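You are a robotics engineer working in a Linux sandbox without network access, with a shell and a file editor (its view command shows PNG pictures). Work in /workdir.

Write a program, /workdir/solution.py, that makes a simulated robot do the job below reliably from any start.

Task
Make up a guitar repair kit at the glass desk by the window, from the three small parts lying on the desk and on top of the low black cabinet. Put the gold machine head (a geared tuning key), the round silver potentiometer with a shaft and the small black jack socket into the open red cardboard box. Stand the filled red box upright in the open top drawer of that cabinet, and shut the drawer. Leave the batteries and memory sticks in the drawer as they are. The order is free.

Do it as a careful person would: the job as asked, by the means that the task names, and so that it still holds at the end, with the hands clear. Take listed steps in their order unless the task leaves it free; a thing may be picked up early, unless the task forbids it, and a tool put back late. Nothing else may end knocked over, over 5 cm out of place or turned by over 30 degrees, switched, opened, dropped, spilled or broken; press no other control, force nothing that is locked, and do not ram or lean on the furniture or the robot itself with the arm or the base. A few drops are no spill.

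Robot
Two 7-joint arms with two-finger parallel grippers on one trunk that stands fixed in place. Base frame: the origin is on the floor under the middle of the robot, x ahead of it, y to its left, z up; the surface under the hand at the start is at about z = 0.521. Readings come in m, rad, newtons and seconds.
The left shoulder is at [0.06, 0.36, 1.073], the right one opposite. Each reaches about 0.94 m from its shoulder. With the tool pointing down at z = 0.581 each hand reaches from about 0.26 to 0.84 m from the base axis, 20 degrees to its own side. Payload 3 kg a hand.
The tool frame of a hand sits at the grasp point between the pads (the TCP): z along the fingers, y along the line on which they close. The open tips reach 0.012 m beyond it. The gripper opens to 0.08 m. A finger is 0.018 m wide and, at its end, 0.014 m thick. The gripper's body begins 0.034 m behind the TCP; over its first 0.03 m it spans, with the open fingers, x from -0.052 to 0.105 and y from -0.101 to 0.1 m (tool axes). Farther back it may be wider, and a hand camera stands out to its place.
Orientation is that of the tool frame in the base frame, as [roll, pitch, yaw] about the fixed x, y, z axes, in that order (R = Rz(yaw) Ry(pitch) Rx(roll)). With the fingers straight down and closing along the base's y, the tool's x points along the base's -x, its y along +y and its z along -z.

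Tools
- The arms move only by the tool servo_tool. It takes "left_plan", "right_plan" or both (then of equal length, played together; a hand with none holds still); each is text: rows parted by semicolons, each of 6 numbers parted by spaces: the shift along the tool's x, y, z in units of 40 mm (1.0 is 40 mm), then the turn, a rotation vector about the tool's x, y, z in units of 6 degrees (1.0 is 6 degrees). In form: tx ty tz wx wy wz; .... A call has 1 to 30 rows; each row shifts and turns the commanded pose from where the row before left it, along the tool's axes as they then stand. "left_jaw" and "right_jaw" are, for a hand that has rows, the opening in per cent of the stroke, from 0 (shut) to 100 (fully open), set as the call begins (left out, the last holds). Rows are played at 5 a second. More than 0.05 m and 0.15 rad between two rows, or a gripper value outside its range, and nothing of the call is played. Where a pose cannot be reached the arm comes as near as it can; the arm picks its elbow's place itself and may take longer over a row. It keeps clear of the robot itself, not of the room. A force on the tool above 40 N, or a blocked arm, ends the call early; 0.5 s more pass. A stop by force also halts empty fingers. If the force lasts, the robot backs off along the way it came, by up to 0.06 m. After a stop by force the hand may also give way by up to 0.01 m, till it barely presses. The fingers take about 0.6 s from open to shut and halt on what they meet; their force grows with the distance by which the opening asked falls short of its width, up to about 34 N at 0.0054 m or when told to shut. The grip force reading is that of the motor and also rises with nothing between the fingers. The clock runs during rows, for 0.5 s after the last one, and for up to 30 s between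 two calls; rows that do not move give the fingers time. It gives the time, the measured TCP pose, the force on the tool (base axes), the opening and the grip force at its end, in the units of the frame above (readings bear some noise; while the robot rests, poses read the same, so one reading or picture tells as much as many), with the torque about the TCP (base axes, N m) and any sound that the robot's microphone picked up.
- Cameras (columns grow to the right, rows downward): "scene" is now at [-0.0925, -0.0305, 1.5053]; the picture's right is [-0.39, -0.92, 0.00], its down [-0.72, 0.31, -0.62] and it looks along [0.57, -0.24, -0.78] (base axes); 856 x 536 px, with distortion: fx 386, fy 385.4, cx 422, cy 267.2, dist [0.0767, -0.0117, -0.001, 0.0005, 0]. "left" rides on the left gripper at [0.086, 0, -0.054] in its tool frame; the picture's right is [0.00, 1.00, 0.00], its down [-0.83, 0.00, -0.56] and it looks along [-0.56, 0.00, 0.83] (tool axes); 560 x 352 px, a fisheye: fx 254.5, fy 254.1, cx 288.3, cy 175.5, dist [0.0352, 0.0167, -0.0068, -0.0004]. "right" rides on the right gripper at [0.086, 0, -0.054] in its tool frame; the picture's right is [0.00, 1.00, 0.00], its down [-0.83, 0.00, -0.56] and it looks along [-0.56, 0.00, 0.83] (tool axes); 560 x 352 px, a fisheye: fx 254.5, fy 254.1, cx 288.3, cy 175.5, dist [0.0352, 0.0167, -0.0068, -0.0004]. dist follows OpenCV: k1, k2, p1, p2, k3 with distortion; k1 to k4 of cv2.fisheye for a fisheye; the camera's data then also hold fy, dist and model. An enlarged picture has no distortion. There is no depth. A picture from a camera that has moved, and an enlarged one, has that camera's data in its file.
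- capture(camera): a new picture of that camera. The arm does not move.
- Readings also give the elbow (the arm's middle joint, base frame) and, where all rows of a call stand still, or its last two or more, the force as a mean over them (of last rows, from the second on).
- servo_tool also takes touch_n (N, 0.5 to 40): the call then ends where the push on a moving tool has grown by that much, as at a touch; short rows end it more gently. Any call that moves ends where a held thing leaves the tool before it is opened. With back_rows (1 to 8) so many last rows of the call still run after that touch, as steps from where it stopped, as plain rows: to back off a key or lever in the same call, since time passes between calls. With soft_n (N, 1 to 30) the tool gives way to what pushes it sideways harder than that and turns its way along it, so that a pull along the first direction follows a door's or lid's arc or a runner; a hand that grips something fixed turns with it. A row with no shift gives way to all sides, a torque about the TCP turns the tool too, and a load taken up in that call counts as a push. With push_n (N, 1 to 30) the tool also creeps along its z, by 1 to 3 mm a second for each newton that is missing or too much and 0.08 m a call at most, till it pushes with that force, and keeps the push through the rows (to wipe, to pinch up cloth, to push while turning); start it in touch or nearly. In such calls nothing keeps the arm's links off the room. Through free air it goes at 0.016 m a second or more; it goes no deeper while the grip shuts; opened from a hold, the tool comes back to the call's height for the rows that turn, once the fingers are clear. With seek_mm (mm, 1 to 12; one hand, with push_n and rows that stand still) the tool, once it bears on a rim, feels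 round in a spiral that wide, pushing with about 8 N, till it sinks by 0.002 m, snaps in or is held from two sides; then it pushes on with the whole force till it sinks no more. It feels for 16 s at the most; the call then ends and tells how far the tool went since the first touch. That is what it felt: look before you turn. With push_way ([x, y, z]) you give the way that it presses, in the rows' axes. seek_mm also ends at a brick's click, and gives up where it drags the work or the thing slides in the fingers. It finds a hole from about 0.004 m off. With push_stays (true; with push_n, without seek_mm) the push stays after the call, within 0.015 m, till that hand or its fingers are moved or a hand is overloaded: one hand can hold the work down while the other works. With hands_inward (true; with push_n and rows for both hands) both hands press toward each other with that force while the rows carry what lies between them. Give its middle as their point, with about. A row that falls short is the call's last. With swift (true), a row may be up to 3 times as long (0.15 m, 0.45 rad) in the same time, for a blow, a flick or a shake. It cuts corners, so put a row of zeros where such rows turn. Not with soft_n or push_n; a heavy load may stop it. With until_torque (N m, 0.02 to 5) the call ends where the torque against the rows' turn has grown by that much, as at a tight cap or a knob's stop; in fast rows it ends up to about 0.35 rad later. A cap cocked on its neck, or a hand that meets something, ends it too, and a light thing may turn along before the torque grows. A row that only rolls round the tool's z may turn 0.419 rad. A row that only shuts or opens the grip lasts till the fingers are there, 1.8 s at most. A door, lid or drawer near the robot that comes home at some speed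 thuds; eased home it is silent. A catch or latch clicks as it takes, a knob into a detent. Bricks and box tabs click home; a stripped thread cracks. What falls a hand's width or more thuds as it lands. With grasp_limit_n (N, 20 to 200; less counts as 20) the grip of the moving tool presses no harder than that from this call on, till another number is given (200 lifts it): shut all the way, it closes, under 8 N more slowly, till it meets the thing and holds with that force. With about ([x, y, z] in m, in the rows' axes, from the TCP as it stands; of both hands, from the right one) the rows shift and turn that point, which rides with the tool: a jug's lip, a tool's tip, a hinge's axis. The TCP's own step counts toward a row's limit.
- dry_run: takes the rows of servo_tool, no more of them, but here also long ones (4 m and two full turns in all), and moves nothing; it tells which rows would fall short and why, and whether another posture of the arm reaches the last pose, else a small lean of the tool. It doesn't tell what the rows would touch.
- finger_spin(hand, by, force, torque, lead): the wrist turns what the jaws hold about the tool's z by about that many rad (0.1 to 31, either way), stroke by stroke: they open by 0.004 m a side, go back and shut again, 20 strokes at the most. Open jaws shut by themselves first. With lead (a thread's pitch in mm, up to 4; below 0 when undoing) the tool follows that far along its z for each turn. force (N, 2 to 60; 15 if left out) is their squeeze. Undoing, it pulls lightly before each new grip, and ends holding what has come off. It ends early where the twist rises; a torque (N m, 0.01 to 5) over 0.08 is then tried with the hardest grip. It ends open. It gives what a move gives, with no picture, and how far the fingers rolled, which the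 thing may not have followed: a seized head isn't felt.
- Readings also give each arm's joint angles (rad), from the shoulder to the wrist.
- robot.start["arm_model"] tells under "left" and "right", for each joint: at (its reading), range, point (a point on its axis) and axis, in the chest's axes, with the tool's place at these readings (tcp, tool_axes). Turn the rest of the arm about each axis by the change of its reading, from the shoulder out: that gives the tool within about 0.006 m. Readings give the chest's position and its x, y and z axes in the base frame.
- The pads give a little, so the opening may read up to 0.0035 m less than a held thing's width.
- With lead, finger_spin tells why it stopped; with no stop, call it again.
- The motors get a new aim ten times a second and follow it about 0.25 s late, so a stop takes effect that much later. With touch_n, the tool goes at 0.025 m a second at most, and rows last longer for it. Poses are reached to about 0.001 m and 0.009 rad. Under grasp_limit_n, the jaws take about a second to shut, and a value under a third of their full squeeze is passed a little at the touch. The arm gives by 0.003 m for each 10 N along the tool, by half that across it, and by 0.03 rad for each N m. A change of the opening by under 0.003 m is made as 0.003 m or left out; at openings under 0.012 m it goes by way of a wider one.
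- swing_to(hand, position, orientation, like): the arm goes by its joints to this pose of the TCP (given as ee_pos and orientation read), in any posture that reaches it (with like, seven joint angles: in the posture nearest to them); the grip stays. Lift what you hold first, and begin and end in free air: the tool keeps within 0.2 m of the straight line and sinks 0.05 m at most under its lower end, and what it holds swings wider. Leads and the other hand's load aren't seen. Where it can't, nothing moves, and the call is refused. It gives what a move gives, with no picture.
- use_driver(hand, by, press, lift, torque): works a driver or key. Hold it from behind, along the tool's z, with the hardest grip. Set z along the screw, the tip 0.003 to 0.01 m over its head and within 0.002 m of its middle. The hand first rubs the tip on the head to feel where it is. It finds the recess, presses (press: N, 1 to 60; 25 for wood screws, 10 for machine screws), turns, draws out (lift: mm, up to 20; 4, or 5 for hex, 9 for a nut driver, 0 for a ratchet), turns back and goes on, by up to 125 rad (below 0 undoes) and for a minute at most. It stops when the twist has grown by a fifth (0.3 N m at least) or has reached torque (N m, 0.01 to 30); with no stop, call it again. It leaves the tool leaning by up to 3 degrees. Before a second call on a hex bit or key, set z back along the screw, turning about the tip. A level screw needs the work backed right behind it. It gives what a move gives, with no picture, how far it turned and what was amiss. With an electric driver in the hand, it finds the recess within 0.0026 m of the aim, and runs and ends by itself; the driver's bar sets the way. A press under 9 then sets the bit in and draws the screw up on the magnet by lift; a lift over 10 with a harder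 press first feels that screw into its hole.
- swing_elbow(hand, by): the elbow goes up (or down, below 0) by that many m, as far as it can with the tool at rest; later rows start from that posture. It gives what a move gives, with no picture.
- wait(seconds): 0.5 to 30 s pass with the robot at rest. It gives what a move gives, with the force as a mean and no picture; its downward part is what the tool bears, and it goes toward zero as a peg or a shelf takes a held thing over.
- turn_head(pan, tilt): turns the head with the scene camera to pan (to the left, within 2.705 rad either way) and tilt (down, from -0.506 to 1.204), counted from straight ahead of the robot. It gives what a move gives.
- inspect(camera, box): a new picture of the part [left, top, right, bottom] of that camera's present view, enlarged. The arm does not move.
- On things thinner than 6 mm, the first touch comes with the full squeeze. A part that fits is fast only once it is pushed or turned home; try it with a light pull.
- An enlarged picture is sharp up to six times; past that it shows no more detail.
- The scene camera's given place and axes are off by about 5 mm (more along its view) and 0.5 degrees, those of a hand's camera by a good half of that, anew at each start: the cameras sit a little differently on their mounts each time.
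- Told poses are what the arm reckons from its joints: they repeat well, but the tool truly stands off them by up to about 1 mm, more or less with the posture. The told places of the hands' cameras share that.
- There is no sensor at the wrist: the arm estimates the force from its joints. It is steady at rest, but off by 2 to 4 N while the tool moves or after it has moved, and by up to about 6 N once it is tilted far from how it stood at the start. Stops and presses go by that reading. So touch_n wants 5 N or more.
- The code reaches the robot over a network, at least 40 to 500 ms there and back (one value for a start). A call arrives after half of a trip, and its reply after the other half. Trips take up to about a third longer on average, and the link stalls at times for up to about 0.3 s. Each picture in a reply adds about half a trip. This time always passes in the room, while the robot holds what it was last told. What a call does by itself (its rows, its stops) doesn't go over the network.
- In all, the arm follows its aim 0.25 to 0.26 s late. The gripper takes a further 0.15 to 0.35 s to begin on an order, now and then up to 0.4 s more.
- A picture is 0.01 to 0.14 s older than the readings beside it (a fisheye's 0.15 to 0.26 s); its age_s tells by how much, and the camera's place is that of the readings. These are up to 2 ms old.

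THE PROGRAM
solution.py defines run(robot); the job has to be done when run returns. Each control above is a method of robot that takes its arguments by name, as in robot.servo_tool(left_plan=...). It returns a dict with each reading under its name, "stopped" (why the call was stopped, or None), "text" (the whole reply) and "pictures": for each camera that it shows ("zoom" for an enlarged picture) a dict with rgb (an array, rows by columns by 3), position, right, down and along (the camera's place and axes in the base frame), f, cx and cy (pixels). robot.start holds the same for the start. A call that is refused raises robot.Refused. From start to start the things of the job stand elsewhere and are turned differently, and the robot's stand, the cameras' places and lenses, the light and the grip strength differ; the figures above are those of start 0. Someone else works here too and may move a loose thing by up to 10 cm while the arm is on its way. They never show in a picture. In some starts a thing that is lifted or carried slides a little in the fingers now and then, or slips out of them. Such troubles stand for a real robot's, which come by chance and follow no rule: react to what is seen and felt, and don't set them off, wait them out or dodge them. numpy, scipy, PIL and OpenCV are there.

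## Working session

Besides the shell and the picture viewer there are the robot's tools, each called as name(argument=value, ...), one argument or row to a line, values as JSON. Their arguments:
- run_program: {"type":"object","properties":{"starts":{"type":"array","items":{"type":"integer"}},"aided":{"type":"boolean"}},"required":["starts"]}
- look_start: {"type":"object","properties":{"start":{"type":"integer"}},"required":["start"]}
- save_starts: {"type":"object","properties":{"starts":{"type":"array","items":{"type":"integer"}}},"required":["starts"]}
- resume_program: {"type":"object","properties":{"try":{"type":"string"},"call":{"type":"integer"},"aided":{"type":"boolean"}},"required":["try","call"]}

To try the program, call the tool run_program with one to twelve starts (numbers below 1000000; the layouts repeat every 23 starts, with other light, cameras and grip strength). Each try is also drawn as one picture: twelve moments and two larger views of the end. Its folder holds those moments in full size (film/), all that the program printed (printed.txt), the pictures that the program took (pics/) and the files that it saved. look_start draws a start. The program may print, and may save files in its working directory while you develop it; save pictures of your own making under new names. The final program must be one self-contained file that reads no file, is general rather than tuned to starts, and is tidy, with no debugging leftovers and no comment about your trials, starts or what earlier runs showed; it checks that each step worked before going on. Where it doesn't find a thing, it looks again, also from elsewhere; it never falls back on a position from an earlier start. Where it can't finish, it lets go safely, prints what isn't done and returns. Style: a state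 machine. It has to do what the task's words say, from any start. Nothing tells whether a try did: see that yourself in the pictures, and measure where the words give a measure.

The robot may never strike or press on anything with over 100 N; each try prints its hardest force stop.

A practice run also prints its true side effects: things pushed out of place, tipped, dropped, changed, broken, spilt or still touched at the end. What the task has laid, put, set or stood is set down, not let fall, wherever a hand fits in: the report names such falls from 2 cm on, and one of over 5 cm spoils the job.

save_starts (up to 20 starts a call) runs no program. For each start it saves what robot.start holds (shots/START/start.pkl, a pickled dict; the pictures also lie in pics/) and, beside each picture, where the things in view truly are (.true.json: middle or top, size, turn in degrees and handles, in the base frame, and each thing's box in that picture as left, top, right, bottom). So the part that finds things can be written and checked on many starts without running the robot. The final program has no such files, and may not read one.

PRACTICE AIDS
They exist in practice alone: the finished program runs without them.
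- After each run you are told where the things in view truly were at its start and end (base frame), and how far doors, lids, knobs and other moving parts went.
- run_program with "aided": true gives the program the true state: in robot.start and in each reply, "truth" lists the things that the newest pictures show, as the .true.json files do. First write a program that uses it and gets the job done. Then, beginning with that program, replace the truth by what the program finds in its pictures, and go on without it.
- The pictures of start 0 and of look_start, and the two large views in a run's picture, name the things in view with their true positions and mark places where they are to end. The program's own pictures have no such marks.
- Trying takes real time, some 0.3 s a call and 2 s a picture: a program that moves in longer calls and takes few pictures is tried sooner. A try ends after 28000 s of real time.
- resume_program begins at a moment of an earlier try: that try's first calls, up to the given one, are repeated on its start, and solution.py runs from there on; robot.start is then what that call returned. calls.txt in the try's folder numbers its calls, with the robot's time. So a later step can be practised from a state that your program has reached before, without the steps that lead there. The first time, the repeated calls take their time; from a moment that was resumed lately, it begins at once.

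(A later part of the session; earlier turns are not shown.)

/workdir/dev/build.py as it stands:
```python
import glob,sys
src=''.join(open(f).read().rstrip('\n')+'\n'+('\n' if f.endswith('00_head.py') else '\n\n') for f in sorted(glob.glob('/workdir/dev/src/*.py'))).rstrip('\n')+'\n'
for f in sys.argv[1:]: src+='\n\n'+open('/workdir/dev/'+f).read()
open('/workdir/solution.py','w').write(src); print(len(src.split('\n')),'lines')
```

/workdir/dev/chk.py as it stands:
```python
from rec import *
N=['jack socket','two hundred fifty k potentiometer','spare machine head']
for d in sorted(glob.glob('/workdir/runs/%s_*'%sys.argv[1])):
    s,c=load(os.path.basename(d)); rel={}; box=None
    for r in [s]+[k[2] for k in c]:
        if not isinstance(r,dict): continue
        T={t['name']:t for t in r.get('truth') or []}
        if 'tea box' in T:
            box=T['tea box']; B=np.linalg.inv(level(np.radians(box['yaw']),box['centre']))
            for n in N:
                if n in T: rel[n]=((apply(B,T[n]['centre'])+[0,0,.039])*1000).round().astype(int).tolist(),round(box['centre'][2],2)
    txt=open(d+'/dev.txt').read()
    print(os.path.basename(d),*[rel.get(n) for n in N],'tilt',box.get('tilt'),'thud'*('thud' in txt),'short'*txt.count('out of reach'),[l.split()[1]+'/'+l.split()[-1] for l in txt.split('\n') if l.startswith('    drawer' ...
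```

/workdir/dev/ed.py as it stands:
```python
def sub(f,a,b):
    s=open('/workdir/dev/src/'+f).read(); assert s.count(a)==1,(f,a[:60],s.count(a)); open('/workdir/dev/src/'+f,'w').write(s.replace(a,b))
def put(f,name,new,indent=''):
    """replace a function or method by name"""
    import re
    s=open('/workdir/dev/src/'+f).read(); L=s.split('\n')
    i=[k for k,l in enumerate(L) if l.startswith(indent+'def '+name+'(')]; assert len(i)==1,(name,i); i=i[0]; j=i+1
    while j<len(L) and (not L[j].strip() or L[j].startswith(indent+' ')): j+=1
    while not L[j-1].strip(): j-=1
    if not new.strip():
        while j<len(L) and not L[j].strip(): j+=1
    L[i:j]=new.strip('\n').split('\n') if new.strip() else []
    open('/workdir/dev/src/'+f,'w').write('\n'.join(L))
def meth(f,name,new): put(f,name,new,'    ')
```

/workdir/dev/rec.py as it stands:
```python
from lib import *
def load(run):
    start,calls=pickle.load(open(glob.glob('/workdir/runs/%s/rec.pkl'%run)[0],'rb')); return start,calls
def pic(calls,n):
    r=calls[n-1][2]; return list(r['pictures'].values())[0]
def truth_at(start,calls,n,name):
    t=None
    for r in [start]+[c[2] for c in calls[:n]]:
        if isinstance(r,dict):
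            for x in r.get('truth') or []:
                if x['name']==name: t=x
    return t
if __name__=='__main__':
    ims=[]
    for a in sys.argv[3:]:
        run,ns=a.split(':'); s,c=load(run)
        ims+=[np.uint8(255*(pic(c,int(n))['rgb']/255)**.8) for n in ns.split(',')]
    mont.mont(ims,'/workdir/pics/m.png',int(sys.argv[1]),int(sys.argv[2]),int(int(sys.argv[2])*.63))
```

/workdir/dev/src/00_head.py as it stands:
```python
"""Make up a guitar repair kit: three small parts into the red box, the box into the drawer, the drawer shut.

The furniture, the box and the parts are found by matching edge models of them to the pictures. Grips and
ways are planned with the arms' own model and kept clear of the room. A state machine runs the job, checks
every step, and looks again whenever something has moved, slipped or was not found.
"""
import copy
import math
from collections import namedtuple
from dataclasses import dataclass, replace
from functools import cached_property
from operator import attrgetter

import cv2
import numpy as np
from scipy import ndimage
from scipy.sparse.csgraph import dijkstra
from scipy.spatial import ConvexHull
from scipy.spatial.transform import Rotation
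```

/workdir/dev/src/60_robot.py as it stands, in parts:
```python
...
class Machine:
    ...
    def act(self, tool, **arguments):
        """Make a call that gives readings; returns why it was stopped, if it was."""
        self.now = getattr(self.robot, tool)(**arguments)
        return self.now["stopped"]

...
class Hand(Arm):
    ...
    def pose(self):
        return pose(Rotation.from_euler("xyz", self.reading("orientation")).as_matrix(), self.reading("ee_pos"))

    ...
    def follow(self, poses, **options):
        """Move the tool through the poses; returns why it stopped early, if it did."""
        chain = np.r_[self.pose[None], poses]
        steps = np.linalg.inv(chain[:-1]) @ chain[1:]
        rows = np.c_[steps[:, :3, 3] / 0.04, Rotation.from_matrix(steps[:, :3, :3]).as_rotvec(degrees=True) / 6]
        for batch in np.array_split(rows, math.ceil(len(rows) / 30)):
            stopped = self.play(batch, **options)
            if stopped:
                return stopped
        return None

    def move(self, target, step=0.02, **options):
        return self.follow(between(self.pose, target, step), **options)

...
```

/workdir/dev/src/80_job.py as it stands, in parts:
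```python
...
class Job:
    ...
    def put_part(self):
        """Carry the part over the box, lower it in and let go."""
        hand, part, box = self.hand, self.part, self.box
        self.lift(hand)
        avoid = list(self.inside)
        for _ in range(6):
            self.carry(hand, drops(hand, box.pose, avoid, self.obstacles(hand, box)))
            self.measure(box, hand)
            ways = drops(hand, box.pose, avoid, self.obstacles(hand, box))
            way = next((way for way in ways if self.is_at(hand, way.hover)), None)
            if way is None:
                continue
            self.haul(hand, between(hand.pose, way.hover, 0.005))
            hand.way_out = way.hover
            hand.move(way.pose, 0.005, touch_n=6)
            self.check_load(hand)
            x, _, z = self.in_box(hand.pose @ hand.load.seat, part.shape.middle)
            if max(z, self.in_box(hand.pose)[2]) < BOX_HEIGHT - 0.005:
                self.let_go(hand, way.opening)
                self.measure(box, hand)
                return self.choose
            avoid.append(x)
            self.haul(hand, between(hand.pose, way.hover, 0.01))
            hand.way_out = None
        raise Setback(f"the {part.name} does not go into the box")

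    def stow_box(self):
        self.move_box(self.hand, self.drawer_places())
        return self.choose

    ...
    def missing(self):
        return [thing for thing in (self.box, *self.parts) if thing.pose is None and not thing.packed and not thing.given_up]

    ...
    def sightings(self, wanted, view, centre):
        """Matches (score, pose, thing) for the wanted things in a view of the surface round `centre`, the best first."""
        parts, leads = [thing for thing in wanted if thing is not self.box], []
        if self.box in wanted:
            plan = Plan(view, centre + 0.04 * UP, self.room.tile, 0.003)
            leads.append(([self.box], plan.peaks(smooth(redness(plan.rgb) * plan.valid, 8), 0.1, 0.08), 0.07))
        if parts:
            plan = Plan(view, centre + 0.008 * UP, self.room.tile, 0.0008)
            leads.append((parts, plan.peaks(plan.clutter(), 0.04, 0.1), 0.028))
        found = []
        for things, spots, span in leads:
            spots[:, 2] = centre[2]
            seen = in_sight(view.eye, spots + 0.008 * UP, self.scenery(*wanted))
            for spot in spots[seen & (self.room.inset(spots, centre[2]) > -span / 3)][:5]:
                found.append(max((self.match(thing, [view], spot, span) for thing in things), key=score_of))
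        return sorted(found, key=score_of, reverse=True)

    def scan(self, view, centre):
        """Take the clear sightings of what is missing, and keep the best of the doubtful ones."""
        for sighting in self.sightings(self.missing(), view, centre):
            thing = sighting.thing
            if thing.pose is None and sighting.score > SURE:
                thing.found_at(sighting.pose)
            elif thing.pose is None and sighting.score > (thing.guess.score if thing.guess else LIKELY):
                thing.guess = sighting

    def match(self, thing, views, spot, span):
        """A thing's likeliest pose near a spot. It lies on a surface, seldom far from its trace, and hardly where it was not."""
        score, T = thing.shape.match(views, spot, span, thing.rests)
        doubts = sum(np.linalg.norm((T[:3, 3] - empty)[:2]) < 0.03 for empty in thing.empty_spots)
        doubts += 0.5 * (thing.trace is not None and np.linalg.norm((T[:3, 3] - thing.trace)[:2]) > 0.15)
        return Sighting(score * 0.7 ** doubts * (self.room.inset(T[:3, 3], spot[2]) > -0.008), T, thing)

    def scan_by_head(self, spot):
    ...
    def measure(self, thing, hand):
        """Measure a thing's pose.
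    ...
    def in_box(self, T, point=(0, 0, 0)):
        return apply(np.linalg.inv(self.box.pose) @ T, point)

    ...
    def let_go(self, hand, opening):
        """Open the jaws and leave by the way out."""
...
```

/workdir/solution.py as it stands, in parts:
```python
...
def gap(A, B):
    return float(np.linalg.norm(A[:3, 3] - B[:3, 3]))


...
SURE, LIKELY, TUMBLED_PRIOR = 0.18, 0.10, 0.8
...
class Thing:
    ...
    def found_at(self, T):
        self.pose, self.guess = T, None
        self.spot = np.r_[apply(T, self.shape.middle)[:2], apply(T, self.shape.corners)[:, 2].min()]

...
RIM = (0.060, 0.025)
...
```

run_program(
  starts=[58,59,60,61,62,63,64,65,66,67,68,69],
  aided=true,
)

```text
start 58: the program ran to its end; ended at 355 s after 165 calls; force stops 0; side effects: none; picture: runs/018_start58/film.png
truly, at the start (base frame, m): spare machine head middle [0.907, -0.409, 0.708], turned -24.0 degrees; tea box middle [0.601, -0.062, 0.789], turned -161.0 degrees; two hundred fifty k potentiometer middle [0.633, 0.228, 0.765], turned 172.0 degrees; jack socket middle [0.889, 0.293, 0.758], turned -155.0 degrees; vcab top [0.579, -0.438, 0.521], turned -90.0 degrees; vase cabinet top drawer middle [0.52, -0.438, 0.563], slid to 0.3 (shut 0.0, open 0.328)
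truly, at the end (base frame, m): spare machine head middle [0.836, -0.422, 0.542], turned 102.0 degrees; tea box middle [0.813, -0.437, 0.56], turned 180.0 degrees; vase cabinet top drawer middle [0.82, -0.438, 0.563], slid to -0.0 (shut 0.0, open 0.328); printer power button middle [0.697, -0.83, 1.055], slid to -0.0 (shut 0.0, open 0.002)
truly, parts that move: vase cabinet top drawer slides from 0 (shut) to 328 (open) mm: 300 at the start, -0 to 300 on the way, -0 at the end; desk lamp arm turns from -25 (shut) to 20 (open) degrees: -0 at the start, -0 to -0 on the way, -0 at the end; printer power button slides from 0 (shut) to 2 (open) mm: -0 at the start, -0 to -0 on the way, -0 at the end; monitor power button slides from 0 (shut) to 2 (open) mm: -0 at the start, -0 to -0 on the way, -0 at the end; inner tower top drawer slides from 0 (shut) to 296 (open) mm: 0 at the start, 0 to 0 on the way, 0 at the end; east blind slat five turns from -3 (shut) to 80 (open) degrees: 39 at the start, 39 to 39 on the way, 39 at the end; east blind slat six turns from -3 (shut) to 80 (open) degrees: 39 at the start, 39 to 39 on the way, 39 at the end; east blind slat four turns from -3 (shut) to 80 (open) degrees: 39 at the start, 39 to 39 on the way, 39 at the end
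The kit is in the drawer and the drawer is shut.

start 59: the program ran to its end; ended at 255 s after 129 calls; force stops 0; side effects: none; picture: runs/018_start59/film.png
truly, at the start (base frame, m): spare machine head middle [0.683, -0.416, 0.708], turned -70.0 degrees; tea box middle [0.722, -0.006, 0.789], turned -96.0 degrees; two hundred fifty k potentiometer middle [0.784, 0.227, 0.765], turned 95.0 degrees; jack socket middle [0.593, 0.271, 0.758], turned -112.0 degrees; vcab top [0.579, -0.388, 0.521], turned -90.0 degrees; vase cabinet top drawer middle [0.52, -0.388, 0.563], slid to 0.3 (shut 0.0, open 0.328); desk lamp arm middle [0.913, 0.139, 1.136], turned to -0.0 degrees (shut -25.0, open 20.0)
truly, at the end (base frame, m): spare machine head middle [0.804, -0.4, 0.556], turned -92.0 degrees; tea box middle [0.822, -0.394, 0.56], turned 180.0 degrees; vase cabinet top drawer middle [0.82, -0.388, 0.563], slid to 0.0 (shut 0.0, open 0.328); printer power button middle [0.697, -0.78, 1.055], slid to -0.0 (shut 0.0, open 0.002)
truly, parts that move: vase cabinet top drawer slides from 0 (shut) to 328 (open) mm: 300 at the start, -0 to 300 on the way, 0 at the end; desk lamp arm turns from -25 (shut) to 20 (open) degrees: -0 at the start, -0 to -0 on the way, -0 at the end; printer power button slides from 0 (shut) to 2 (open) mm: -0 at the start, -0 to -0 on the way, -0 at the end; desk lamp switch turns from -7 (shut) to 7 (open) degrees: 7 at the start, 7 to 7 on the way, 7 at the end; inner tower top drawer slides from 0 (shut) to 296 (open) mm: 0 at the start, 0 to 0 on the way, 0 at the end; outer tower top drawer slides from 0 (shut) to 296 (open) mm: 0 at the start, 0 to 0 on the way, 0 at the end; printer paper cassette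 slides from 0 (shut) to 268 (open) mm: 0 at the start, 0 to 0 on the way, 0 at the end; vase cabinet lock turns from 0 (shut) to 90 (open) degrees: -0 at the start, -0 to -0 on the way, 0 at the end
The kit is in the drawer and the drawer is shut.

start 60: the program ran to its end; ended at 300 s after 152 calls; force stops 0; side effects: none; picture: runs/018_start60/film.png
truly, at the start (base frame, m): spare machine head middle [0.779, -0.351, 0.708], turned 167.0 degrees; tea box middle [0.796, -0.034, 0.789], turned 164.0 degrees; two hundred fifty k potentiometer middle [0.616, 0.314, 0.765], turned 78.0 degrees; jack socket middle [0.934, 0.263, 0.758], turned 23.0 degrees; vcab top [0.629, -0.438, 0.521], turned -90.0 degrees; vase cabinet top drawer middle [0.57, -0.438, 0.563], slid to 0.3 (shut 0.0, open 0.328); desk lamp arm middle [0.963, 0.089, 1.136], turned to -0.0 degrees (shut -25.0, open 20.0)
truly, at the end (base frame, m): spare machine head middle [0.867, -0.447, 0.542], turned 103.0 degrees; tea box middle [0.865, -0.434, 0.56], turned 179.0 degrees; vase cabinet top drawer middle [0.87, -0.438, 0.563], slid to -0.0 (shut 0.0, open 0.328); computer mouse middle [0.355, 0.725, 0.675], turned 20.0 degrees
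truly, parts that move: vase cabinet top drawer slides from 0 (shut) to 328 (open) mm: 300 at the start, -0 to 300 on the way, -0 at the end; desk lamp arm turns from -25 (shut) to 20 (open) degrees: -0 at the start, -0 to -0 on the way, -0 at the end; printer power button slides from 0 (shut) to 2 (open) mm: -0 at the start, -0 to -0 on the way, -0 at the end; desk lamp switch turns from -7 (shut) to 7 (open) degrees: 7 at the start, 7 to 7 on the way, 7 at the end; outer tower top drawer slides from 0 (shut) to 296 (open) mm: 0 at the start, 0 to 0 on the way, 0 at the end; monitor power button slides from 0 (shut) to 2 (open) mm: -0 at the start, -0 to -0 on the way, -0 at the end; inner tower top drawer slides from 0 (shut) to 296 (open) mm: 0 at the start, 0 to 0 on the way, 0 at the end; vase cabinet middle drawer slides from 0 (shut) to 328 (open) mm: 0 at the start, 0 to 0 on the way, 0 at the end
The kit is in the drawer and the drawer is shut.

start 61: the program ran to its end; ended at 322 s after 182 calls; force stops 0; side effects: none; picture: runs/018_start61/film.png
truly, at the start (base frame, m): spare machine head middle [0.893, -0.529, 0.708], turned -37.0 degrees; tea box middle [0.807, 0.068, 0.789], turned -146.0 degrees; two hundred fifty k potentiometer middle [0.655, 0.18, 0.765], turned 174.0 degrees; jack socket middle [0.778, 0.232, 0.758], turned -56.0 degrees; vcab top [0.579, -0.488, 0.521], turned -90.0 degrees; vase cabinet top drawer middle [0.52, -0.488, 0.563], slid to 0.3 (shut 0.0, open 0.328)
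truly, at the end (base frame, m): spare machine head middle [0.807, -0.493, 0.554], turned -94.0 degrees; tea box middle [0.812, -0.491, 0.56], turned -1.0 degrees; vase cabinet top drawer middle [0.82, -0.488, 0.563], slid to -0.0 (shut 0.0, open 0.328)
truly, parts that move: vase cabinet top drawer slides from 0 (shut) to 328 (open) mm: 300 at the start, -0 to 300 on the way, -0 at the end; desk lamp arm turns from -25 (shut) to 20 (open) degrees: -0 at the start, -0 to -0 on the way, -0 at the end; desk lamp switch turns from -7 (shut) to 7 (open) degrees: 7 at the start, 7 to 7 on the way, 7 at the end; outer tower top drawer slides from 0 (shut) to 296 (open) mm: 0 at the start, 0 to 0 on the way, 0 at the end; inner tower top drawer slides from 0 (shut) to 296 (open) mm: 0 at the start, 0 to 0 on the way, 0 at the end; printer power button slides from 0 (shut) to 2 (open) mm: -0 at the start, -0 to -0 on the way, -0 at the end; vase cabinet middle drawer slides from 0 (shut) to 328 (open) mm: 0 at the start, 0 to 0 on the way, 0 at the end; vase cabinet lock turns from 0 (shut) to 90 (open) degrees: 0 at the start, 0 to 0 on the way, 0 at the end
The kit is in the drawer and the drawer is shut.

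start 62: the program ran to its end; ended at 404 s after 190 calls; force stops 0; side effects: none; picture: runs/018_start62/film.png
truly, at the start (base frame, m): spare machine head middle [0.937, 0.227, 0.708], turned -165.0 degrees; tea box middle [0.534, 0.319, 0.789], turned 174.0 degrees; two hundred fifty k potentiometer middle [0.326, 0.584, 0.765], turned -101.0 degrees; jack socket middle [0.447, 0.668, 0.758], turned 65.0 degrees; vcab top [0.719, 0.1, 0.521], turned -45.0 degrees; vase cabinet top drawer middle [0.678, 0.058, 0.563], slid to 0.3 (shut 0.0, open 0.328); desk lamp arm middle [0.583, 0.708, 1.136], turned to -0.0 degrees (shut -25.0, open 20.0); desk lamp switch middle [0.641, 0.59, 0.791], turned to 7.0 degrees (shut -7.0, open 7.0); desk lamp middle [0.671, 0.62, 0.933], turned 45.0 degrees
truly, at the end (base frame, m): spare machine head middle [0.88, 0.268, 0.563], turned -29.0 degrees; vase cabinet top drawer middle [0.89, 0.27, 0.563], slid to 0.0 (shut 0.0, open 0.328); desk lamp arm middle [0.583, 0.708, 1.136], turned to -0.0 degrees (shut -25.0, open 20.0)
truly, parts that move: vase cabinet top drawer slides from 0 (shut) to 328 (open) mm: 300 at the start, -0 to 300 on the way, 0 at the end; desk lamp arm turns from -25 (shut) to 20 (open) degrees: -0 at the start, -0 to -0 on the way, -0 at the end; desk lamp switch turns from -7 (shut) to 7 (open) degrees: 7 at the start, 7 to 7 on the way, 7 at the end; outer tower top drawer slides from 0 (shut) to 296 (open) mm: 0 at the start, 0 to 0 on the way, 0 at the end; vase cabinet middle drawer slides from 0 (shut) to 328 (open) mm: 0 at the start, 0 to 0 on the way, 0 at the end; vase cabinet lock turns from 0 (shut) to 90 (open) degrees: -0 at the start, -0 to -0 on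 the way, 0 at the end; printer power button slides from 0 (shut) to 2 (open) mm: -0 at the start, -0 to -0 on the way, -0 at the end
pick_part: the jack socket is not where it was
The kit is in the drawer and the drawer is shut.

start 63: the program ran to its end; ended at 463 s after 218 calls; force stops 0; side effects: none; picture: runs/018_start63/film.png
truly, at the start (base frame, m): spare machine head middle [0.877, -0.271, 0.708], turned 171.0 degrees; tea box middle [0.605, 0.014, 0.789], turned 18.0 degrees; two hundred fifty k potentiometer middle [0.842, 0.194, 0.765], turned 92.0 degrees; jack socket middle [0.866, 0.27, 0.758], turned -26.0 degrees; vcab top [0.579, -0.388, 0.521], turned -90.0 degrees; vase cabinet top drawer middle [0.52, -0.388, 0.563], slid to 0.3 (shut 0.0, open 0.328); desk lamp arm middle [0.913, 0.139, 1.136], turned to -0.0 degrees (shut -25.0, open 20.0)
truly, at the end (base frame, m): spare machine head middle [0.807, -0.385, 0.558], turned -90.0 degrees; tea box middle [0.81, -0.385, 0.56], turned -1.0 degrees; vase cabinet top drawer middle [0.82, -0.388, 0.563], slid to -0.0 (shut 0.0, open 0.328); printer power button middle [0.697, -0.78, 1.055], slid to -0.0 (shut 0.0, open 0.002)
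truly, parts that move: vase cabinet top drawer slides from 0 (shut) to 328 (open) mm: 300 at the start, -0 to 300 on the way, -0 at the end; desk lamp arm turns from -25 (shut) to 20 (open) degrees: -0 at the start, -0 to -0 on the way, -0 at the end; printer power button slides from 0 (shut) to 2 (open) mm: -0 at the start, -0 to -0 on the way, -0 at the end; desk lamp switch turns from -7 (shut) to 7 (open) degrees: 7 at the start, 7 to 7 on the way, 7 at the end; inner tower top drawer slides from 0 (shut) to 296 (open) mm: 0 at the start, 0 to 0 on the way, 0 at the end; outer tower top drawer slides from 0 (shut) to 296 (open) mm: 0 at the start, 0 to 0 on the way, 0 at the end; monitor power button slides from 0 (shut) to 2 (open) mm: -0 at the start, -0 to -0 on the way, -0 at the end; vase cabinet middle drawer slides from 0 (shut) to 328 (open) mm: 0 at the start, 0 to 0 on the way, 0 at the end
pick_part: the fingers missed the jack socket
put_part: the jack socket slipped from the fingers
put_part: the left hand was held up with the jack socket
put_back: the jack socket slipped from the fingers
The kit is in the drawer and the drawer is shut.

start 64: the program ran to its end; ended at 262 s after 144 calls; force stops 0; side effects: none; picture: runs/018_start64/film.png
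truly, at the start (base frame, m): spare machine head middle [0.759, -0.31, 0.708], turned 26.0 degrees; tea box middle [0.621, 0.053, 0.789], turned -4.0 degrees; two hundred fifty k potentiometer middle [0.597, 0.292, 0.765], turned -99.0 degrees; jack socket middle [0.729, 0.218, 0.758], turned -55.0 degrees; vcab top [0.579, -0.388, 0.521], turned -90.0 degrees; vase cabinet top drawer middle [0.52, -0.388, 0.563], slid to 0.3 (shut 0.0, open 0.328); desk lamp arm middle [0.913, 0.139, 1.136], turned to -0.0 degrees (shut -25.0, open 20.0)
truly, at the end (base frame, m): spare machine head middle [0.814, -0.388, 0.558], turned 82.0 degrees; tea box middle [0.813, -0.39, 0.56], turned 0.0 degrees; vase cabinet top drawer middle [0.82, -0.388, 0.563], slid to -0.0 (shut 0.0, open 0.328); printer power button middle [0.697, -0.78, 1.055], slid to -0.0 (shut 0.0, open 0.002)
truly, parts that move: vase cabinet top drawer slides from 0 (shut) to 328 (open) mm: 300 at the start, -0 to 300 on the way, -0 at the end; desk lamp arm turns from -25 (shut) to 20 (open) degrees: -0 at the start, -0 to -0 on the way, -0 at the end; printer power button slides from 0 (shut) to 2 (open) mm: -0 at the start, -0 to -0 on the way, -0 at the end; desk lamp switch turns from -7 (shut) to 7 (open) degrees: 7 at the start, 7 to 7 on the way, 7 at the end; inner tower top drawer slides from 0 (shut) to 296 (open) mm: 0 at the start, 0 to 0 on the way, 0 at the end; outer tower top drawer slides from 0 (shut) to 296 (open) mm: 0 at the start, 0 to 0 on the way, 0 at the end; vase cabinet middle drawer slides from 0 (shut) to 328 (open) mm: 0 at the start, 0 to 0 on the way, 0 at the end; vase cabinet lock turns from 0 (shut) to 90 (open) degrees: 0 at the start, 0 to 0 on the way, 0 at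 the end
The kit is in the drawer and the drawer is shut.

start 65: the program ran to its end; ended at 275 s after 154 calls; force stops 0; side effects: none; picture: runs/018_start65/film.png
truly, at the start (base frame, m): spare machine head middle [0.866, -0.319, 0.708], turned -151.0 degrees; tea box middle [0.825, 0.095, 0.789], turned 127.0 degrees; two hundred fifty k potentiometer middle [0.971, 0.354, 0.765], turned 87.0 degrees; jack socket middle [0.921, 0.322, 0.758], turned 122.0 degrees; vcab top [0.729, -0.238, 0.521], turned -90.0 degrees; vase cabinet top drawer middle [0.67, -0.238, 0.563], slid to 0.3 (shut 0.0, open 0.328)
truly, at the end (base frame, m): spare machine head middle [0.958, -0.235, 0.554], turned -79.0 degrees; tea box middle [0.964, -0.238, 0.56], turned -1.0 degrees; vase cabinet top drawer middle [0.97, -0.238, 0.563], slid to -0.0 (shut 0.0, open 0.328)
truly, parts that move: vase cabinet top drawer slides from 0 (shut) to 328 (open) mm: 300 at the start, -0 to 300 on the way, -0 at the end; desk lamp arm turns from -25 (shut) to 20 (open) degrees: -0 at the start, -0 to -0 on the way, -0 at the end; desk lamp switch turns from -7 (shut) to 7 (open) degrees: 7 at the start, 7 to 7 on the way, 7 at the end; outer tower top drawer slides from 0 (shut) to 296 (open) mm: 0 at the start, 0 to 0 on the way, 0 at the end; inner tower top drawer slides from 0 (shut) to 296 (open) mm: 0 at the start, 0 to 0 on the way, 0 at the end; printer power button slides from 0 (shut) to 2 (open) mm: -0 at the start, -0 to -0 on the way, -0 at the end; vase cabinet lock turns from 0 (shut) to 90 (open) degrees: -0 at the start, -0 to -0 on the way, 0 at the end; vase cabinet middle drawer slides from 0 (shut) to 328 (open) mm: 0 at the start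, 0 to 0 on the way, 0 at the end
The kit is in the drawer and the drawer is shut.

start 66: the program ran to its end; ended at 337 s after 163 calls; force stops 0; side effects: none; picture: runs/018_start66/film.png
truly, at the start (base frame, m): spare machine head middle [0.88, -0.29, 0.708], turned -69.0 degrees; tea box middle [0.671, -0.15, 0.789], turned -7.0 degrees; two hundred fifty k potentiometer middle [0.775, 0.259, 0.765], turned 98.0 degrees; jack socket middle [0.738, 0.305, 0.758], turned -96.0 degrees; vcab top [0.629, -0.438, 0.521], turned -90.0 degrees; vase cabinet top drawer middle [0.57, -0.438, 0.563], slid to 0.3 (shut 0.0, open 0.328)
truly, at the end (base frame, m): spare machine head middle [0.874, -0.462, 0.548], turned 80.0 degrees; tea box middle [0.861, -0.441, 0.56], turned -1.0 degrees; vase cabinet top drawer middle [0.87, -0.438, 0.563], slid to 0.0 (shut 0.0, open 0.328); computer mouse middle [0.355, 0.725, 0.675], turned 20.0 degrees
truly, parts that move: vase cabinet top drawer slides from 0 (shut) to 328 (open) mm: 300 at the start, -0 to 300 on the way, 0 at the end; printer power button slides from 0 (shut) to 2 (open) mm: -0 at the start, -0 to -0 on the way, -0 at the end; desk lamp switch turns from -7 (shut) to 7 (open) degrees: 7 at the start, 7 to 7 on the way, 7 at the end; outer tower top drawer slides from 0 (shut) to 296 (open) mm: 0 at the start, 0 to 0 on the way, 0 at the end; desk lamp arm turns from -25 (shut) to 20 (open) degrees: -0 at the start, -0 to -0 on the way, -0 at the end; inner tower top drawer slides from 0 (shut) to 296 (open) mm: 0 at the start, 0 to 0 on the way, 0 at the end; vase cabinet middle drawer slides from 0 (shut) to 328 (open) mm: 0 at the start, 0 to 0 on the way, 0 at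 the end; vase cabinet lock turns from 0 (shut) to 90 (open) degrees: 0 at the start, 0 to 0 on the way, 0 at the end
The kit is in the drawer and the drawer is shut.

start 67: the program ran to its end; ended at 277 s after 151 calls; force stops 0; side effects: none; picture: runs/018_start67/film.png
truly, at the start (base frame, m): spare machine head middle [0.82, -0.509, 0.708], turned -60.0 degrees; tea box middle [0.716, -0.237, 0.789], turned -177.0 degrees; two hundred fifty k potentiometer middle [0.745, 0.062, 0.765], turned 122.0 degrees; jack socket middle [0.845, 0.047, 0.758], turned -141.0 degrees; vcab top [0.629, -0.538, 0.521], turned -90.0 degrees; vase cabinet top drawer middle [0.57, -0.538, 0.563], slid to 0.3 (shut 0.0, open 0.328)
truly, at the end (base frame, m): spare machine head middle [0.857, -0.562, 0.555], turned -90.0 degrees; tea box middle [0.861, -0.54, 0.56], turned 180.0 degrees; vase cabinet top drawer middle [0.87, -0.538, 0.563], slid to -0.0 (shut 0.0, open 0.328); computer mouse middle [0.355, 0.625, 0.675], turned 20.0 degrees
truly, parts that move: vase cabinet top drawer slides from 0 (shut) to 328 (open) mm: 300 at the start, -0 to 300 on the way, -0 at the end; printer power button slides from 0 (shut) to 2 (open) mm: -0 at the start, -0 to -0 on the way, -0 at the end; desk lamp switch turns from -7 (shut) to 7 (open) degrees: 7 at the start, 7 to 7 on the way, 7 at the end; outer tower top drawer slides from 0 (shut) to 296 (open) mm: 0 at the start, 0 to 0 on the way, 0 at the end; desk lamp arm turns from -25 (shut) to 20 (open) degrees: -0 at the start, -0 to -0 on the way, -0 at the end; monitor power button slides from 0 (shut) to 2 (open) mm: -0 at the start, -0 to -0 on the way, -0 at the end; inner tower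 top drawer slides from 0 (shut) to 296 (open) mm: 0 at the start, 0 to 0 on the way, 0 at the end; vase cabinet middle drawer slides from 0 (shut) to 328 (open) mm: 0 at the start, 0 to 0 on the way, 0 at the end
The kit is in the drawer and the drawer is shut.

start 68: the program ran to its end; ended at 341 s after 182 calls; force stops 0; side effects: none; picture: runs/018_start68/film.png
truly, at the start (base frame, m): spare machine head middle [0.702, 0.766, 0.708], turned 65.0 degrees; tea box middle [0.363, 0.852, 0.789], turned -121.0 degrees; jack socket middle [0.063, 1.017, 0.758], turned 67.0 degrees; vcab top [0.472, 0.559, 0.521], turned -45.0 degrees; vase cabinet top drawer middle [0.43, 0.518, 0.563], slid to 0.3 (shut 0.0, open 0.328)
truly, at the end (base frame, m): spare machine head middle [0.636, 0.707, 0.542], turned -31.0 degrees; vase cabinet top drawer middle [0.642, 0.73, 0.563], slid to -0.0 (shut 0.0, open 0.328)
truly, parts that move: vase cabinet top drawer slides from 0 (shut) to 328 (open) mm: 300 at the start, -0 to 300 on the way, -0 at the end; desk lamp switch turns from -7 (shut) to 7 (open) degrees: 7 at the start, 7 to 7 on the way, 7 at the end; desk lamp arm turns from -25 (shut) to 20 (open) degrees: -0 at the start, -0 to -0 on the way, -0 at the end; vase cabinet lock turns from 0 (shut) to 90 (open) degrees: -0 at the start, -0 to -0 on the way, 0 at the end; vase cabinet middle drawer slides from 0 (shut) to 328 (open) mm: 0 at the start, 0 to 0 on the way, 0 at the end; outer tower top drawer slides from 0 (shut) to 296 (open) mm: 0 at the start, 0 to 0 on the way, 0 at the end; inner tower top drawer slides from 0 (shut) to 296 (open) mm: 0 at the start, 0 to 0 on the way, 0 at the end; laminator heat knob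 turns from 0 (shut) to 270 (open) degrees: 0 at the start, 0 to 0 on the way, 0 at the end
put_part: the jack socket slipped from the fingers
The kit is in the drawer and the drawer is shut.

start 69: the program ran to its end; ended at 247 s after 126 calls; force stops 0; side effects: none; picture: runs/018_start69/film.png
truly, at the start (base frame, m): spare machine head middle [0.767, -0.546, 0.708], turned 86.0 degrees; tea box middle [0.699, -0.05, 0.789], turned -157.0 degrees; two hundred fifty k potentiometer middle [0.62, 0.28, 0.765], turned 68.0 degrees; jack socket middle [0.756, 0.09, 0.758], turned -72.0 degrees; vcab top [0.579, -0.488, 0.521], turned -90.0 degrees; vase cabinet top drawer middle [0.52, -0.488, 0.563], slid to 0.3 (shut 0.0, open 0.328); desk lamp arm middle [0.913, 0.039, 1.136], turned to -0.0 degrees (shut -25.0, open 20.0); desk lamp switch middle [0.871, -0.086, 0.791], turned to 7.0 degrees (shut -7.0, open 7.0); desk lamp middle [0.913, -0.086, 0.933], turned 0.0 degrees
truly, at the end (base frame, m): spare machine head middle [0.815, -0.49, 0.555], turned 82.0 degrees; tea box middle [0.82, -0.489, 0.56], turned 180.0 degrees; vase cabinet top drawer middle [0.82, -0.488, 0.563], slid to -0.0 (shut 0.0, open 0.328); computer mouse middle [0.305, 0.675, 0.675], turned 20.0 degrees
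truly, parts that move: vase cabinet top drawer slides from 0 (shut) to 328 (open) mm: 300 at the start, -0 to 300 on the way, -0 at the end; desk lamp arm turns from -25 (shut) to 20 (open) degrees: -0 at the start, -0 to -0 on the way, -0 at the end; desk lamp switch turns from -7 (shut) to 7 (open) degrees: 7 at the start, 7 to 7 on the way, 7 at the end; printer power button slides from 0 (shut) to 2 (open) mm: -0 at the start, -0 to -0 on the way, -0 at the end; inner tower top drawer slides from 0 (shut) to 296 (open) mm: 0 at the start, 0 to 0 on the way, 0 at the end; outer tower top drawer slides from 0 (shut) to 296 (open) mm: 0 at the start, 0 to 0 on the way, 0 at the end; vase cabinet middle drawer slides from 0 (shut) to 328 (open) mm: 0 at the start, 0 to 0 on the way, 0 at the end; vase cabinet lock turns from 0 (shut) to 90 (open) degrees: 0 at the start, 0 to 0 on the way, 0 at the end
The kit is in the drawer and the drawer is shut.
```

```bash
cd /workdir/dev; export OMP_NUM_THREADS=1 OPENBLAS_NUM_THREADS=1; python chk.py 018
```

```text
018_start58 ([13, 12, 11], 0.56) ([-28, 8, 18], 0.56) ([-23, -15, 21], 0.56) tilt 0   ['0.298/0.296', '0.002/0.0'] t=372
018_start59 ([-12, -2, 11], 0.56) ([26, 2, 18], 0.56) ([18, 6, 35], 0.56) tilt 0   ['0.294/0.296', '0.006/0.0'] t=288
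018_start60 ([-10, -11, 11], 0.56) ([24, -3, 18], 0.56) ([-2, 13, 21], 0.56) tilt 0 thud  ['0.294/0.28200000000000003', '0.001/0.0'] t=370
018_start61 ([-14, 0, 11], 0.56) ([23, -1, 18], 0.56) ([-5, -2, 33], 0.56) tilt 0   ['0.298/0.28200000000000003', '0.002/0.002'] t=418
018_start62 ([-14, 1, 11], 0.56) ([26, 2, 18], 0.79) ([4, -6, 42], 0.56) tilt 0 thud  ['0.298/0.324', '0.001/0.006'] t=462
018_start63 ([-15, -2, 11], 0.56) ([20, 0, 18], 0.56) ([-3, 0, 37], 0.56) tilt 0   ['0.3/0.306', '0.001/0.0'] t=511
018_start64 ([13, -1, 11], 0.56) ([-26, -2, 18], 0.56) ([1, 2, 37], 0.56) tilt 0   ['0.296/0.28200000000000003', '0.004/0.0'] t=324
018_start65 ([-17, 11, 11], 0.56) ([18, 4, 18], 0.56) ([-6, 3, 33], 0.56) tilt 0   ['0.296/0.302', '0.003/0.002'] t=338
018_start66 ([-18, 1, 11], 0.56) ([17, 2, 18], 0.56) ([13, -21, 27], 0.56) tilt 0   ['0.3/0.28', '0.001/0.0'] t=394
018_start67 ([17, 4, 11], 0.56) ([-21, 1, 18], 0.56) ([4, 22, 34], 0.56) tilt 0   ['0.298/0.304', '0/0.0'] t=360
018_start68 ([-15, 2, 11], 0.56) ([27, -5, 18], 0.56) ([15, 14, 21], 0.56) tilt 0   ['0.298/0.306', '0.002/0.0'] t=379
018_start69 ([-10, 2, 12], 0.56) ([33, 1, 18], 0.56) ([5, 1, 34], 0.56) tilt 0   ['0.292/0.28400000000000003', '0.001/0.0'] t=293
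```

```bash
cd /workdir; awk '/pick_part left potenti/{exit} {print}' runs/018_start63/dev.txt | cut -c1-220; echo; awk '/pick_part left potenti/{exit} {print}' runs/018_start62/dev.txt | cut -c1-200
```

```text
#0 t=0 survey  
#0 t=9 search  
    #7 match potenti 0.26 span 0.028 v1 r1 [0.846 0.187 0.765] up 1.00 err [ 4. -7. -0.] -1
    #7 match jack so 0.33 span 0.028 v1 r1 [0.871 0.263 0.758] up 1.00 err [ 5. -7. -0.] -1
    #14 match red box 0.32 span 0.07 v1 r1 [0.61  0.013 0.789] up 1.00 err [ 5. -1. -0.] -1
    #15 match machine 0.31 span 0.028 v1 r1 [ 0.876 -0.276  0.708] up 1.00 err [-1. -5. -0.] 1
#15 t=49 pick_part left jack socket
    #24 match jack so 0.33 span 0.03 v1 r1 [0.868 0.268 0.758] up 1.00 err [ 2. -2. -0.] 0
    #29 match jack so 0.24 span 0.03 v1 r1 [0.864 0.268 0.758] up 1.00 err [-2. -2. -0.] 0
      truth jack soc [0.902, 0.34, 0.758] -26.0 0 
    #33 take left jack so [0.864 0.267 0.767] sweep 0 tilt 0.25 bite 7.0 width 17.4 got 55.8 short -0.004
   SETBACK the fingers missed the jack socket
#33 t=77 recover  
#35 t=80 search  
    #39 match jack so 0.36 span 0.028 v1 r1 [0.899 0.339 0.758] up 1.00 err [-3. -1. -0.] 0
#39 t=88 pick_part left jack socket
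    #44 match jack so 0.29 span 0.03 v1 r1 [0.904 0.337 0.758] up 1.00 err [ 2. -3. -0.] 0
    #47 take left jack so [0.905 0.337 0.768] sweep 0 tilt 0.50 bite 5.6 width 31.6 got 31.4 short -0.023
#47 t=106 put_part  
      truth jack soc [0.901, 0.339, 0.772] -26.0 0 
      truth jack soc [0.863, 0.29, 0.758] -28.0 1 
   #49 servo_tool stopped in row 5 (left hand): the held thing left the tool; the commanded pose is now the  [] [0.8565, 0.2802, 0.7806] 0.0
   SETBACK the jack socket slipped from the fingers
#49 t=111 recover  
#49 t=111 search  
    #54 match jack so 0.27 span 0.028 v1 r1 [0.86  0.29  0.758] up 1.00 err [-3. -0. -0.] 1
#54 t=120 pick_part left jack socket
    #59 match jack so 0.35 span 0.03 v1 r1 [0.865 0.287 0.758] up 1.00 err [ 2. -3. -0.] 1
    #62 take left jack so [0.867 0.287 0.766] sweep 0 tilt 0.25 bite 5.6 width 31.6 got 31.2 short -0.030
#62 t=138 put_part  
      truth jack soc [0.862, 0.288, 0.772] -27.0 0 
      truth jack soc [0.714, 0.112, 0.76] -9.0 176 
   #64 servo_tool stopped in row 17 (left hand): the held thing left the tool; the commanded pose is now the [] [0.6964, 0.093, 0.8628] 0.0211
   SETBACK the left hand was held up with the jack socket
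#64 t=145 recover  
#65 t=149 search  
    #76 match jack so 0.19 span 0.028 v1 r1 [0.716 0.102 0.758] up 1.00 err [  1. -10.  -0.] 0
    #90 match jack so 0.21 span 0.028 v1 r6 [0.72  0.109 0.758] up -1.00 err [ 5. -3. -0.] -1
#99 t=268 pick_part left jack socket
    #116 match jack so 0.18 span 0.03 v3 r6 [0.714 0.111 0.758] up -1.00 err [-1. -1. -0.] 1
    #120 match jack so 0.27 span 0.03 v1 r1 [0.714 0.11  0.758] up -1.00 err [-1. -2. -0.] 0
    #123 take left jack so [0.714 0.109 0.766] sweep 0 tilt 0.00 bite 7.0 width 17.4 got 17.3 short -0.098
#123 t=319 put_part  
      truth jack soc [0.715, 0.112, 0.772] -11.0 180 
      truth jack soc [0.595, 0.011, 0.865] 16.0 180 
    #127 match red box 0.35 span 0.04 v1 r1 [0.606 0.011 0.789] up 1.00 err [ 1. -3. -0.] -1
      truth jack soc [0.591, 0.009, 0.864] 17.0 180 
      truth jack soc [0.59, 0.009, 0.789] 17.0 180 
      truth jack soc [0.592, 0.009, 0.761] 17.0 180 
    #133 match red box 0.36 span 0.04 v1 r1 [0.606 0.011 0.789] up 1.00 err [ 1. -3. -0.] 0

#0 t=0 survey  
#0 t=9 search  
    #9 match red box 0.24 span 0.07 v1 r1 [0.538 0.324 0.789] up 1.00 err [ 4.  5. -0.] 1
    #17 match machine 0.26 span 0.028 v1 r1 [0.943 0.239 0.708] up 1.00 err [ 6. 12. -0.] 2
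    #22 match potenti 0.29 span 0.028 v1 r1 [0.324 0.581 0.765] up 1.00 err [-2. -3. -0.] 1
    #22 match potenti 0.17 span 0.028 v1 r1 [0.449 0.667 0.765] up 1.00 err [123.  83.  -0.] -8
#22 t=72 pick_part left jack socket
    #27 match jack so 0.04 span 0.03 v1 r1 [0.324 0.441 0.758] up 1.00 err [-123. -227.   -0.] 73
    #33 match jack so 0.06 span 0.03 v1 r1 [0.32  0.375 0.758] up 1.00 err [-127. -293.   -0.] -1
    #40 match jack so 0.04 span 0.03 v1 r1 [0.379 0.387 0.758] up 1.00 err [ -68. -281.   -0.] -20
   SETBACK the jack socket is not where it was
#41 t=122 recover  
#41 t=122 search  
    #60 match jack so 0.26 span 0.028 v1 r1 [0.448 0.665 0.758] up 1.00 err [ 1. -3. -0.] 1
#60 t=162 pick_part left jack socket
    #65 match jack so 0.36 span 0.03 v1 r1 [0.447 0.665 0.758] up 1.00 err [ 0. -3. -0.] 0
    #68 take left jack so [0.446 0.666 0.766] sweep 0 tilt 0.00 bite 7.0 width 17.4 got 17.4 short -0.302
#68 t=177 put_part  
      truth jack soc [0.446, 0.666, 0.772] 64.0 0 
      truth jack soc [0.552, 0.323, 0.865] -5.0 0 
    #72 match red box 0.24 span 0.04 v1 r1 [0.532 0.316 0.789] up 1.00 err [-2. -3. -0.] -1
      truth jack soc [0.547, 0.314, 0.864] -7.0 0 
      truth jack soc [0.547, 0.314, 0.791] -7.0 0 
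      truth jack soc [0.547, 0.314, 0.761] -7.0 0 
    #78 match red box 0.24 span 0.04 v1 r1 [0.532 0.316 0.789] up 1.00 err [-2. -3. -0.] -1
```

```bash
cd /workdir/dev; python - <<'E'
from ed import *
sub('60_robot.py','''            if stopped:
                return stopped
        return None
''','''            if stopped:
                if self.load:
                    self.machine.act("wait", seconds=0.8)  # time for the jaws to shut, should the load be gone
                return stopped
        return None
''')
sub('80_job.py','''                found.append(max((self.match(thing, [view], spot, span) for thing in things), key=score_of))
''','''                found += [self.match(thing, [view], spot, span) for thing in things]
''')
meth('80_job.py','scan','''
    def scan(self, view, centre):
        """Take the clear sightings of what is missing, and keep the best of the doubtful ones; one thing to a place."""
        taken = []
        for sighting in self.sightings(self.missing(), view, centre):
            thing = sighting.thing
            if thing.pose is not None or any(gap(sighting.pose, T) < 0.015 for T in taken):
                continue
            if sighting.score > SURE:
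                thing.found_at(sighting.pose)
            elif sighting.score > (thing.guess.score if thing.guess else LIKELY):
                thing.guess = sighting
            else:
                continue
            taken.append(sighting.pose)
''')
sub('80_job.py','''                self.let_go(hand, way.opening)
                self.measure(box, hand)
                return self.choose
''','''                self.let_go(hand, way.opening)
                return self.check_box
''')
sub('80_job.py','''    def stow_box(self):
''','''    def check_box(self):
        """The part is packed only if the box is seen to stand round the place where it was let go."""
        part = self.part
        part.pose, part.packed, part.fell_at_box = None, False, True
        self.measure(self.box, self.hand)
        part.packed = bool((np.abs(self.in_box(pose(p=part.trace))[:2]) < RIM).all())
        return self.choose

    def stow_box(self):
''')
E
python build.py; awk 'length>120{n++} END{print n}' ../solution.py; awk 'length>120{print FILENAME":"FNR": "$0}' src/*.py; python -m pyflakes ../solution.py 2>&1 | head
```

```text
1742 lines
35
src/30_things.py:24:         cones = np.vstack([np.concatenate([hull.points[hull.simplices], np.tile(hull.points.mean(0), (hull.nsimplex, 1, 1))], 1)
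src/30_things.py:168:                     [([-7.8, y + side, 16.1], [7.8, y + side, 16.1]) for y in (12.8, 6.6, -1.5) for side in (-1.6, 1.6)],
src/40_arm.py:53:                             ((0.18, 0.04, 0.06), (0.12, 0.07, 0.05), (0.06, 0.08, 0.05), (0, 0.075, 0.06), (0, 0, 0.06))])),
src/40_arm.py:140:                 least[near] = np.minimum(least[near], np.where(reached, clearance(self.balls(q, in_hand), obstacles), -1))
src/40_arm.py:181:                 for bearing in np.radians(np.arange(-110, 111, 22)) for reach, rise in ((0.36, 0.03), (0.5, -0.05), (0.6, -0.14))]
src/50_room.py:88:         aside = np.sin(np.pi * np.arange(1, len(line) + 1) / len(line))[:, None] * unit(np.cross((goal - start)[:3, 3], UP))
src/50_room.py:89:         lines = [shifted(line, bow * min(gap(start, goal), 0.4) * aside) for bow in (0, 0.12, -0.12, 0.25, -0.25, 0.4, -0.4)]
src/50_room.py:116:         return [slab(0.2, 0.3, 0.352, 0.452, 0.7, 0.775, F, 0.022), capsule([0.25, 0.402, 0.78], [0.25, 0.402, 1.13], 0.015, F),
src/50_room.py:117:                 capsule([0.25, 0.09, 1.095], [0.25, 0.75, 1.16], 0.018, F), capsule([0.25, 0.78, 1.15], [0.25, 0.84, 1.15], 0.07, F),
src/50_room.py:119:                 slab(0.298, 0.376, -0.064, 0.014, 0.77, 0.93, F, 0.02), capsule([0.335, -0.03, 1.07], [0.335, -0.03, 1.3], 0.13, F),
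src/50_room.py:121:                 slab(0.028, 0.5, -1.2, -0.27, 0, 1.6, F), slab(0.46, 1.0, -2, 2, 0, 2.5, F), slab(-0.6, 0.5, 1.3, 2.0, 0, 1.5, F)]
src/50_room.py:125:         return [slab(*DESK_TOP, 0, DESK_Z, F), slab(*CABINET_TOP, 0, CABINET_Z, F), slab(-0.9, 0.46, 1.05, 2.0, 0, 0.77, F)]
src/60_robot.py:23:         return View(picture).mask(np.vstack([shoulders] + [hand.balls(hand.joints, hand.bulk()) for hand in self.hands]))
src/70_plans.py:86:     worth -= 0.002 * np.abs(tilts)[:, None] + 0.1 * np.maximum(spans - 0.026, 0) + 0.3 * np.maximum(spans - EASY_SPAN, 0)
src/70_plans.py:96:         grips += [replace(way, opening=opening, sweep=sweep, width=widths[best][i], bite=bites[best][i], span=spans[best][i])
src/70_plans.py:118:     ways = ranked(hand, shifted(poses, 0.08 * UP), poses, -0.0001 * np.arange(len(goals)), hand_balls(JAW_STROKE), obstacles)
src/70_plans.py:119:     return [replace(way, hover=shifted(way.pose, np.clip((hand.pose - way.pose)[2, 3], CARRY_GAP, 0.04) * UP)) for _, way in ways]
src/70_plans.py:127:     headings, along, across = grid(np.r_[slews + np.pi / 2, slews - np.pi / 2], np.arange(-7, 8) * 0.005, np.arange(-6, 7) * 0.0025).T
src/70_plans.py:138:     return [replace(way, opening=opening) for _, way in ranked(hand, hovers, poses, worth[best], hand.bulk(), obstacles)]
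src/70_plans.py:146:     served[served] = hand.workable((boxes[:, None, None] @ ways).reshape(-1, 2, 4, 4)[served], hand_balls(0.03), obstacles)[1] > 0.002
src/80_job.py:87:         porters = [hand for hand in self.nearest_hands(self.room.frame[:3, 3]) if serves(hand, places[:6], GRIPPING, scenery).any()]
src/80_job.py:94:                        key=lambda task: (task[1] is porter and porter not in fillers, len(task[0].failed_grips) // 2, task[1] is porter))
src/80_job.py:95:         if not tasks or (ready and not self.stowed and porter not in fillers and all(hand is porter for _, hand in tasks)):
src/80_job.py:157:         hand.follow(np.r_[raised[None], between(raised, goals[np.where(usable, worth, -1).argmax()], 0.004)], touch_n=10)
src/80_job.py:256:         return [thing for thing in (self.box, *self.parts) if thing.pose is None and not thing.packed and not thing.given_up]
src/80_job.py:260:         hints = [thing.trace for thing in self.missing() if thing.trace is not None] or [hand.shoulder for hand in self.hands]
src/80_job.py:264:         """Matches (score, pose, thing) for the wanted things in a view of the surface round `centre`, the best first."""
src/80_job.py:296:         """A thing's likeliest pose near a spot. It lies on a surface, seldom far from its trace, and hardly where it was not."""
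src/80_job.py:313:         there = [thing for thing in (self.box, *self.parts) if thing.pose is not None and np.linalg.norm(thing.spot - spot) < 0.02]
src/80_job.py:374:         things = [thing.obstacle() for thing in (self.box, *self.parts) if thing.pose is not None and thing not in (*without, *held)]
src/80_job.py:391:         easy = [hand for hand in self.nearest_hands(part.spot) if hand in fillers and np.linalg.norm(part.spot - hand.shoulder) < 0.85]
src/80_job.py:418:         free = (self.room.inset(outline, DESK_Z).min(1) > 0.02) & (clearance(np.insert(outline, 3, 0, axis=2), others) > 0.05)
src/80_job.py:435:             poses = pose(tool_axes(bearings), hand.shoulder + np.c_[0.38 * np.cos(bearings), 0.38 * np.sin(bearings), np.full(6, 0.03)])
src/80_job.py:532:         The box narrows toward its rim, so the opening tells if it has slid; that is checked before it leaves its surface.
src/80_job.py:556:         return shifted(T, -drop * UP) if free and drop < 0.03 and self.room.inset(points, height).min() > 0.005 else None
python3.13: No module named pyflakes
```

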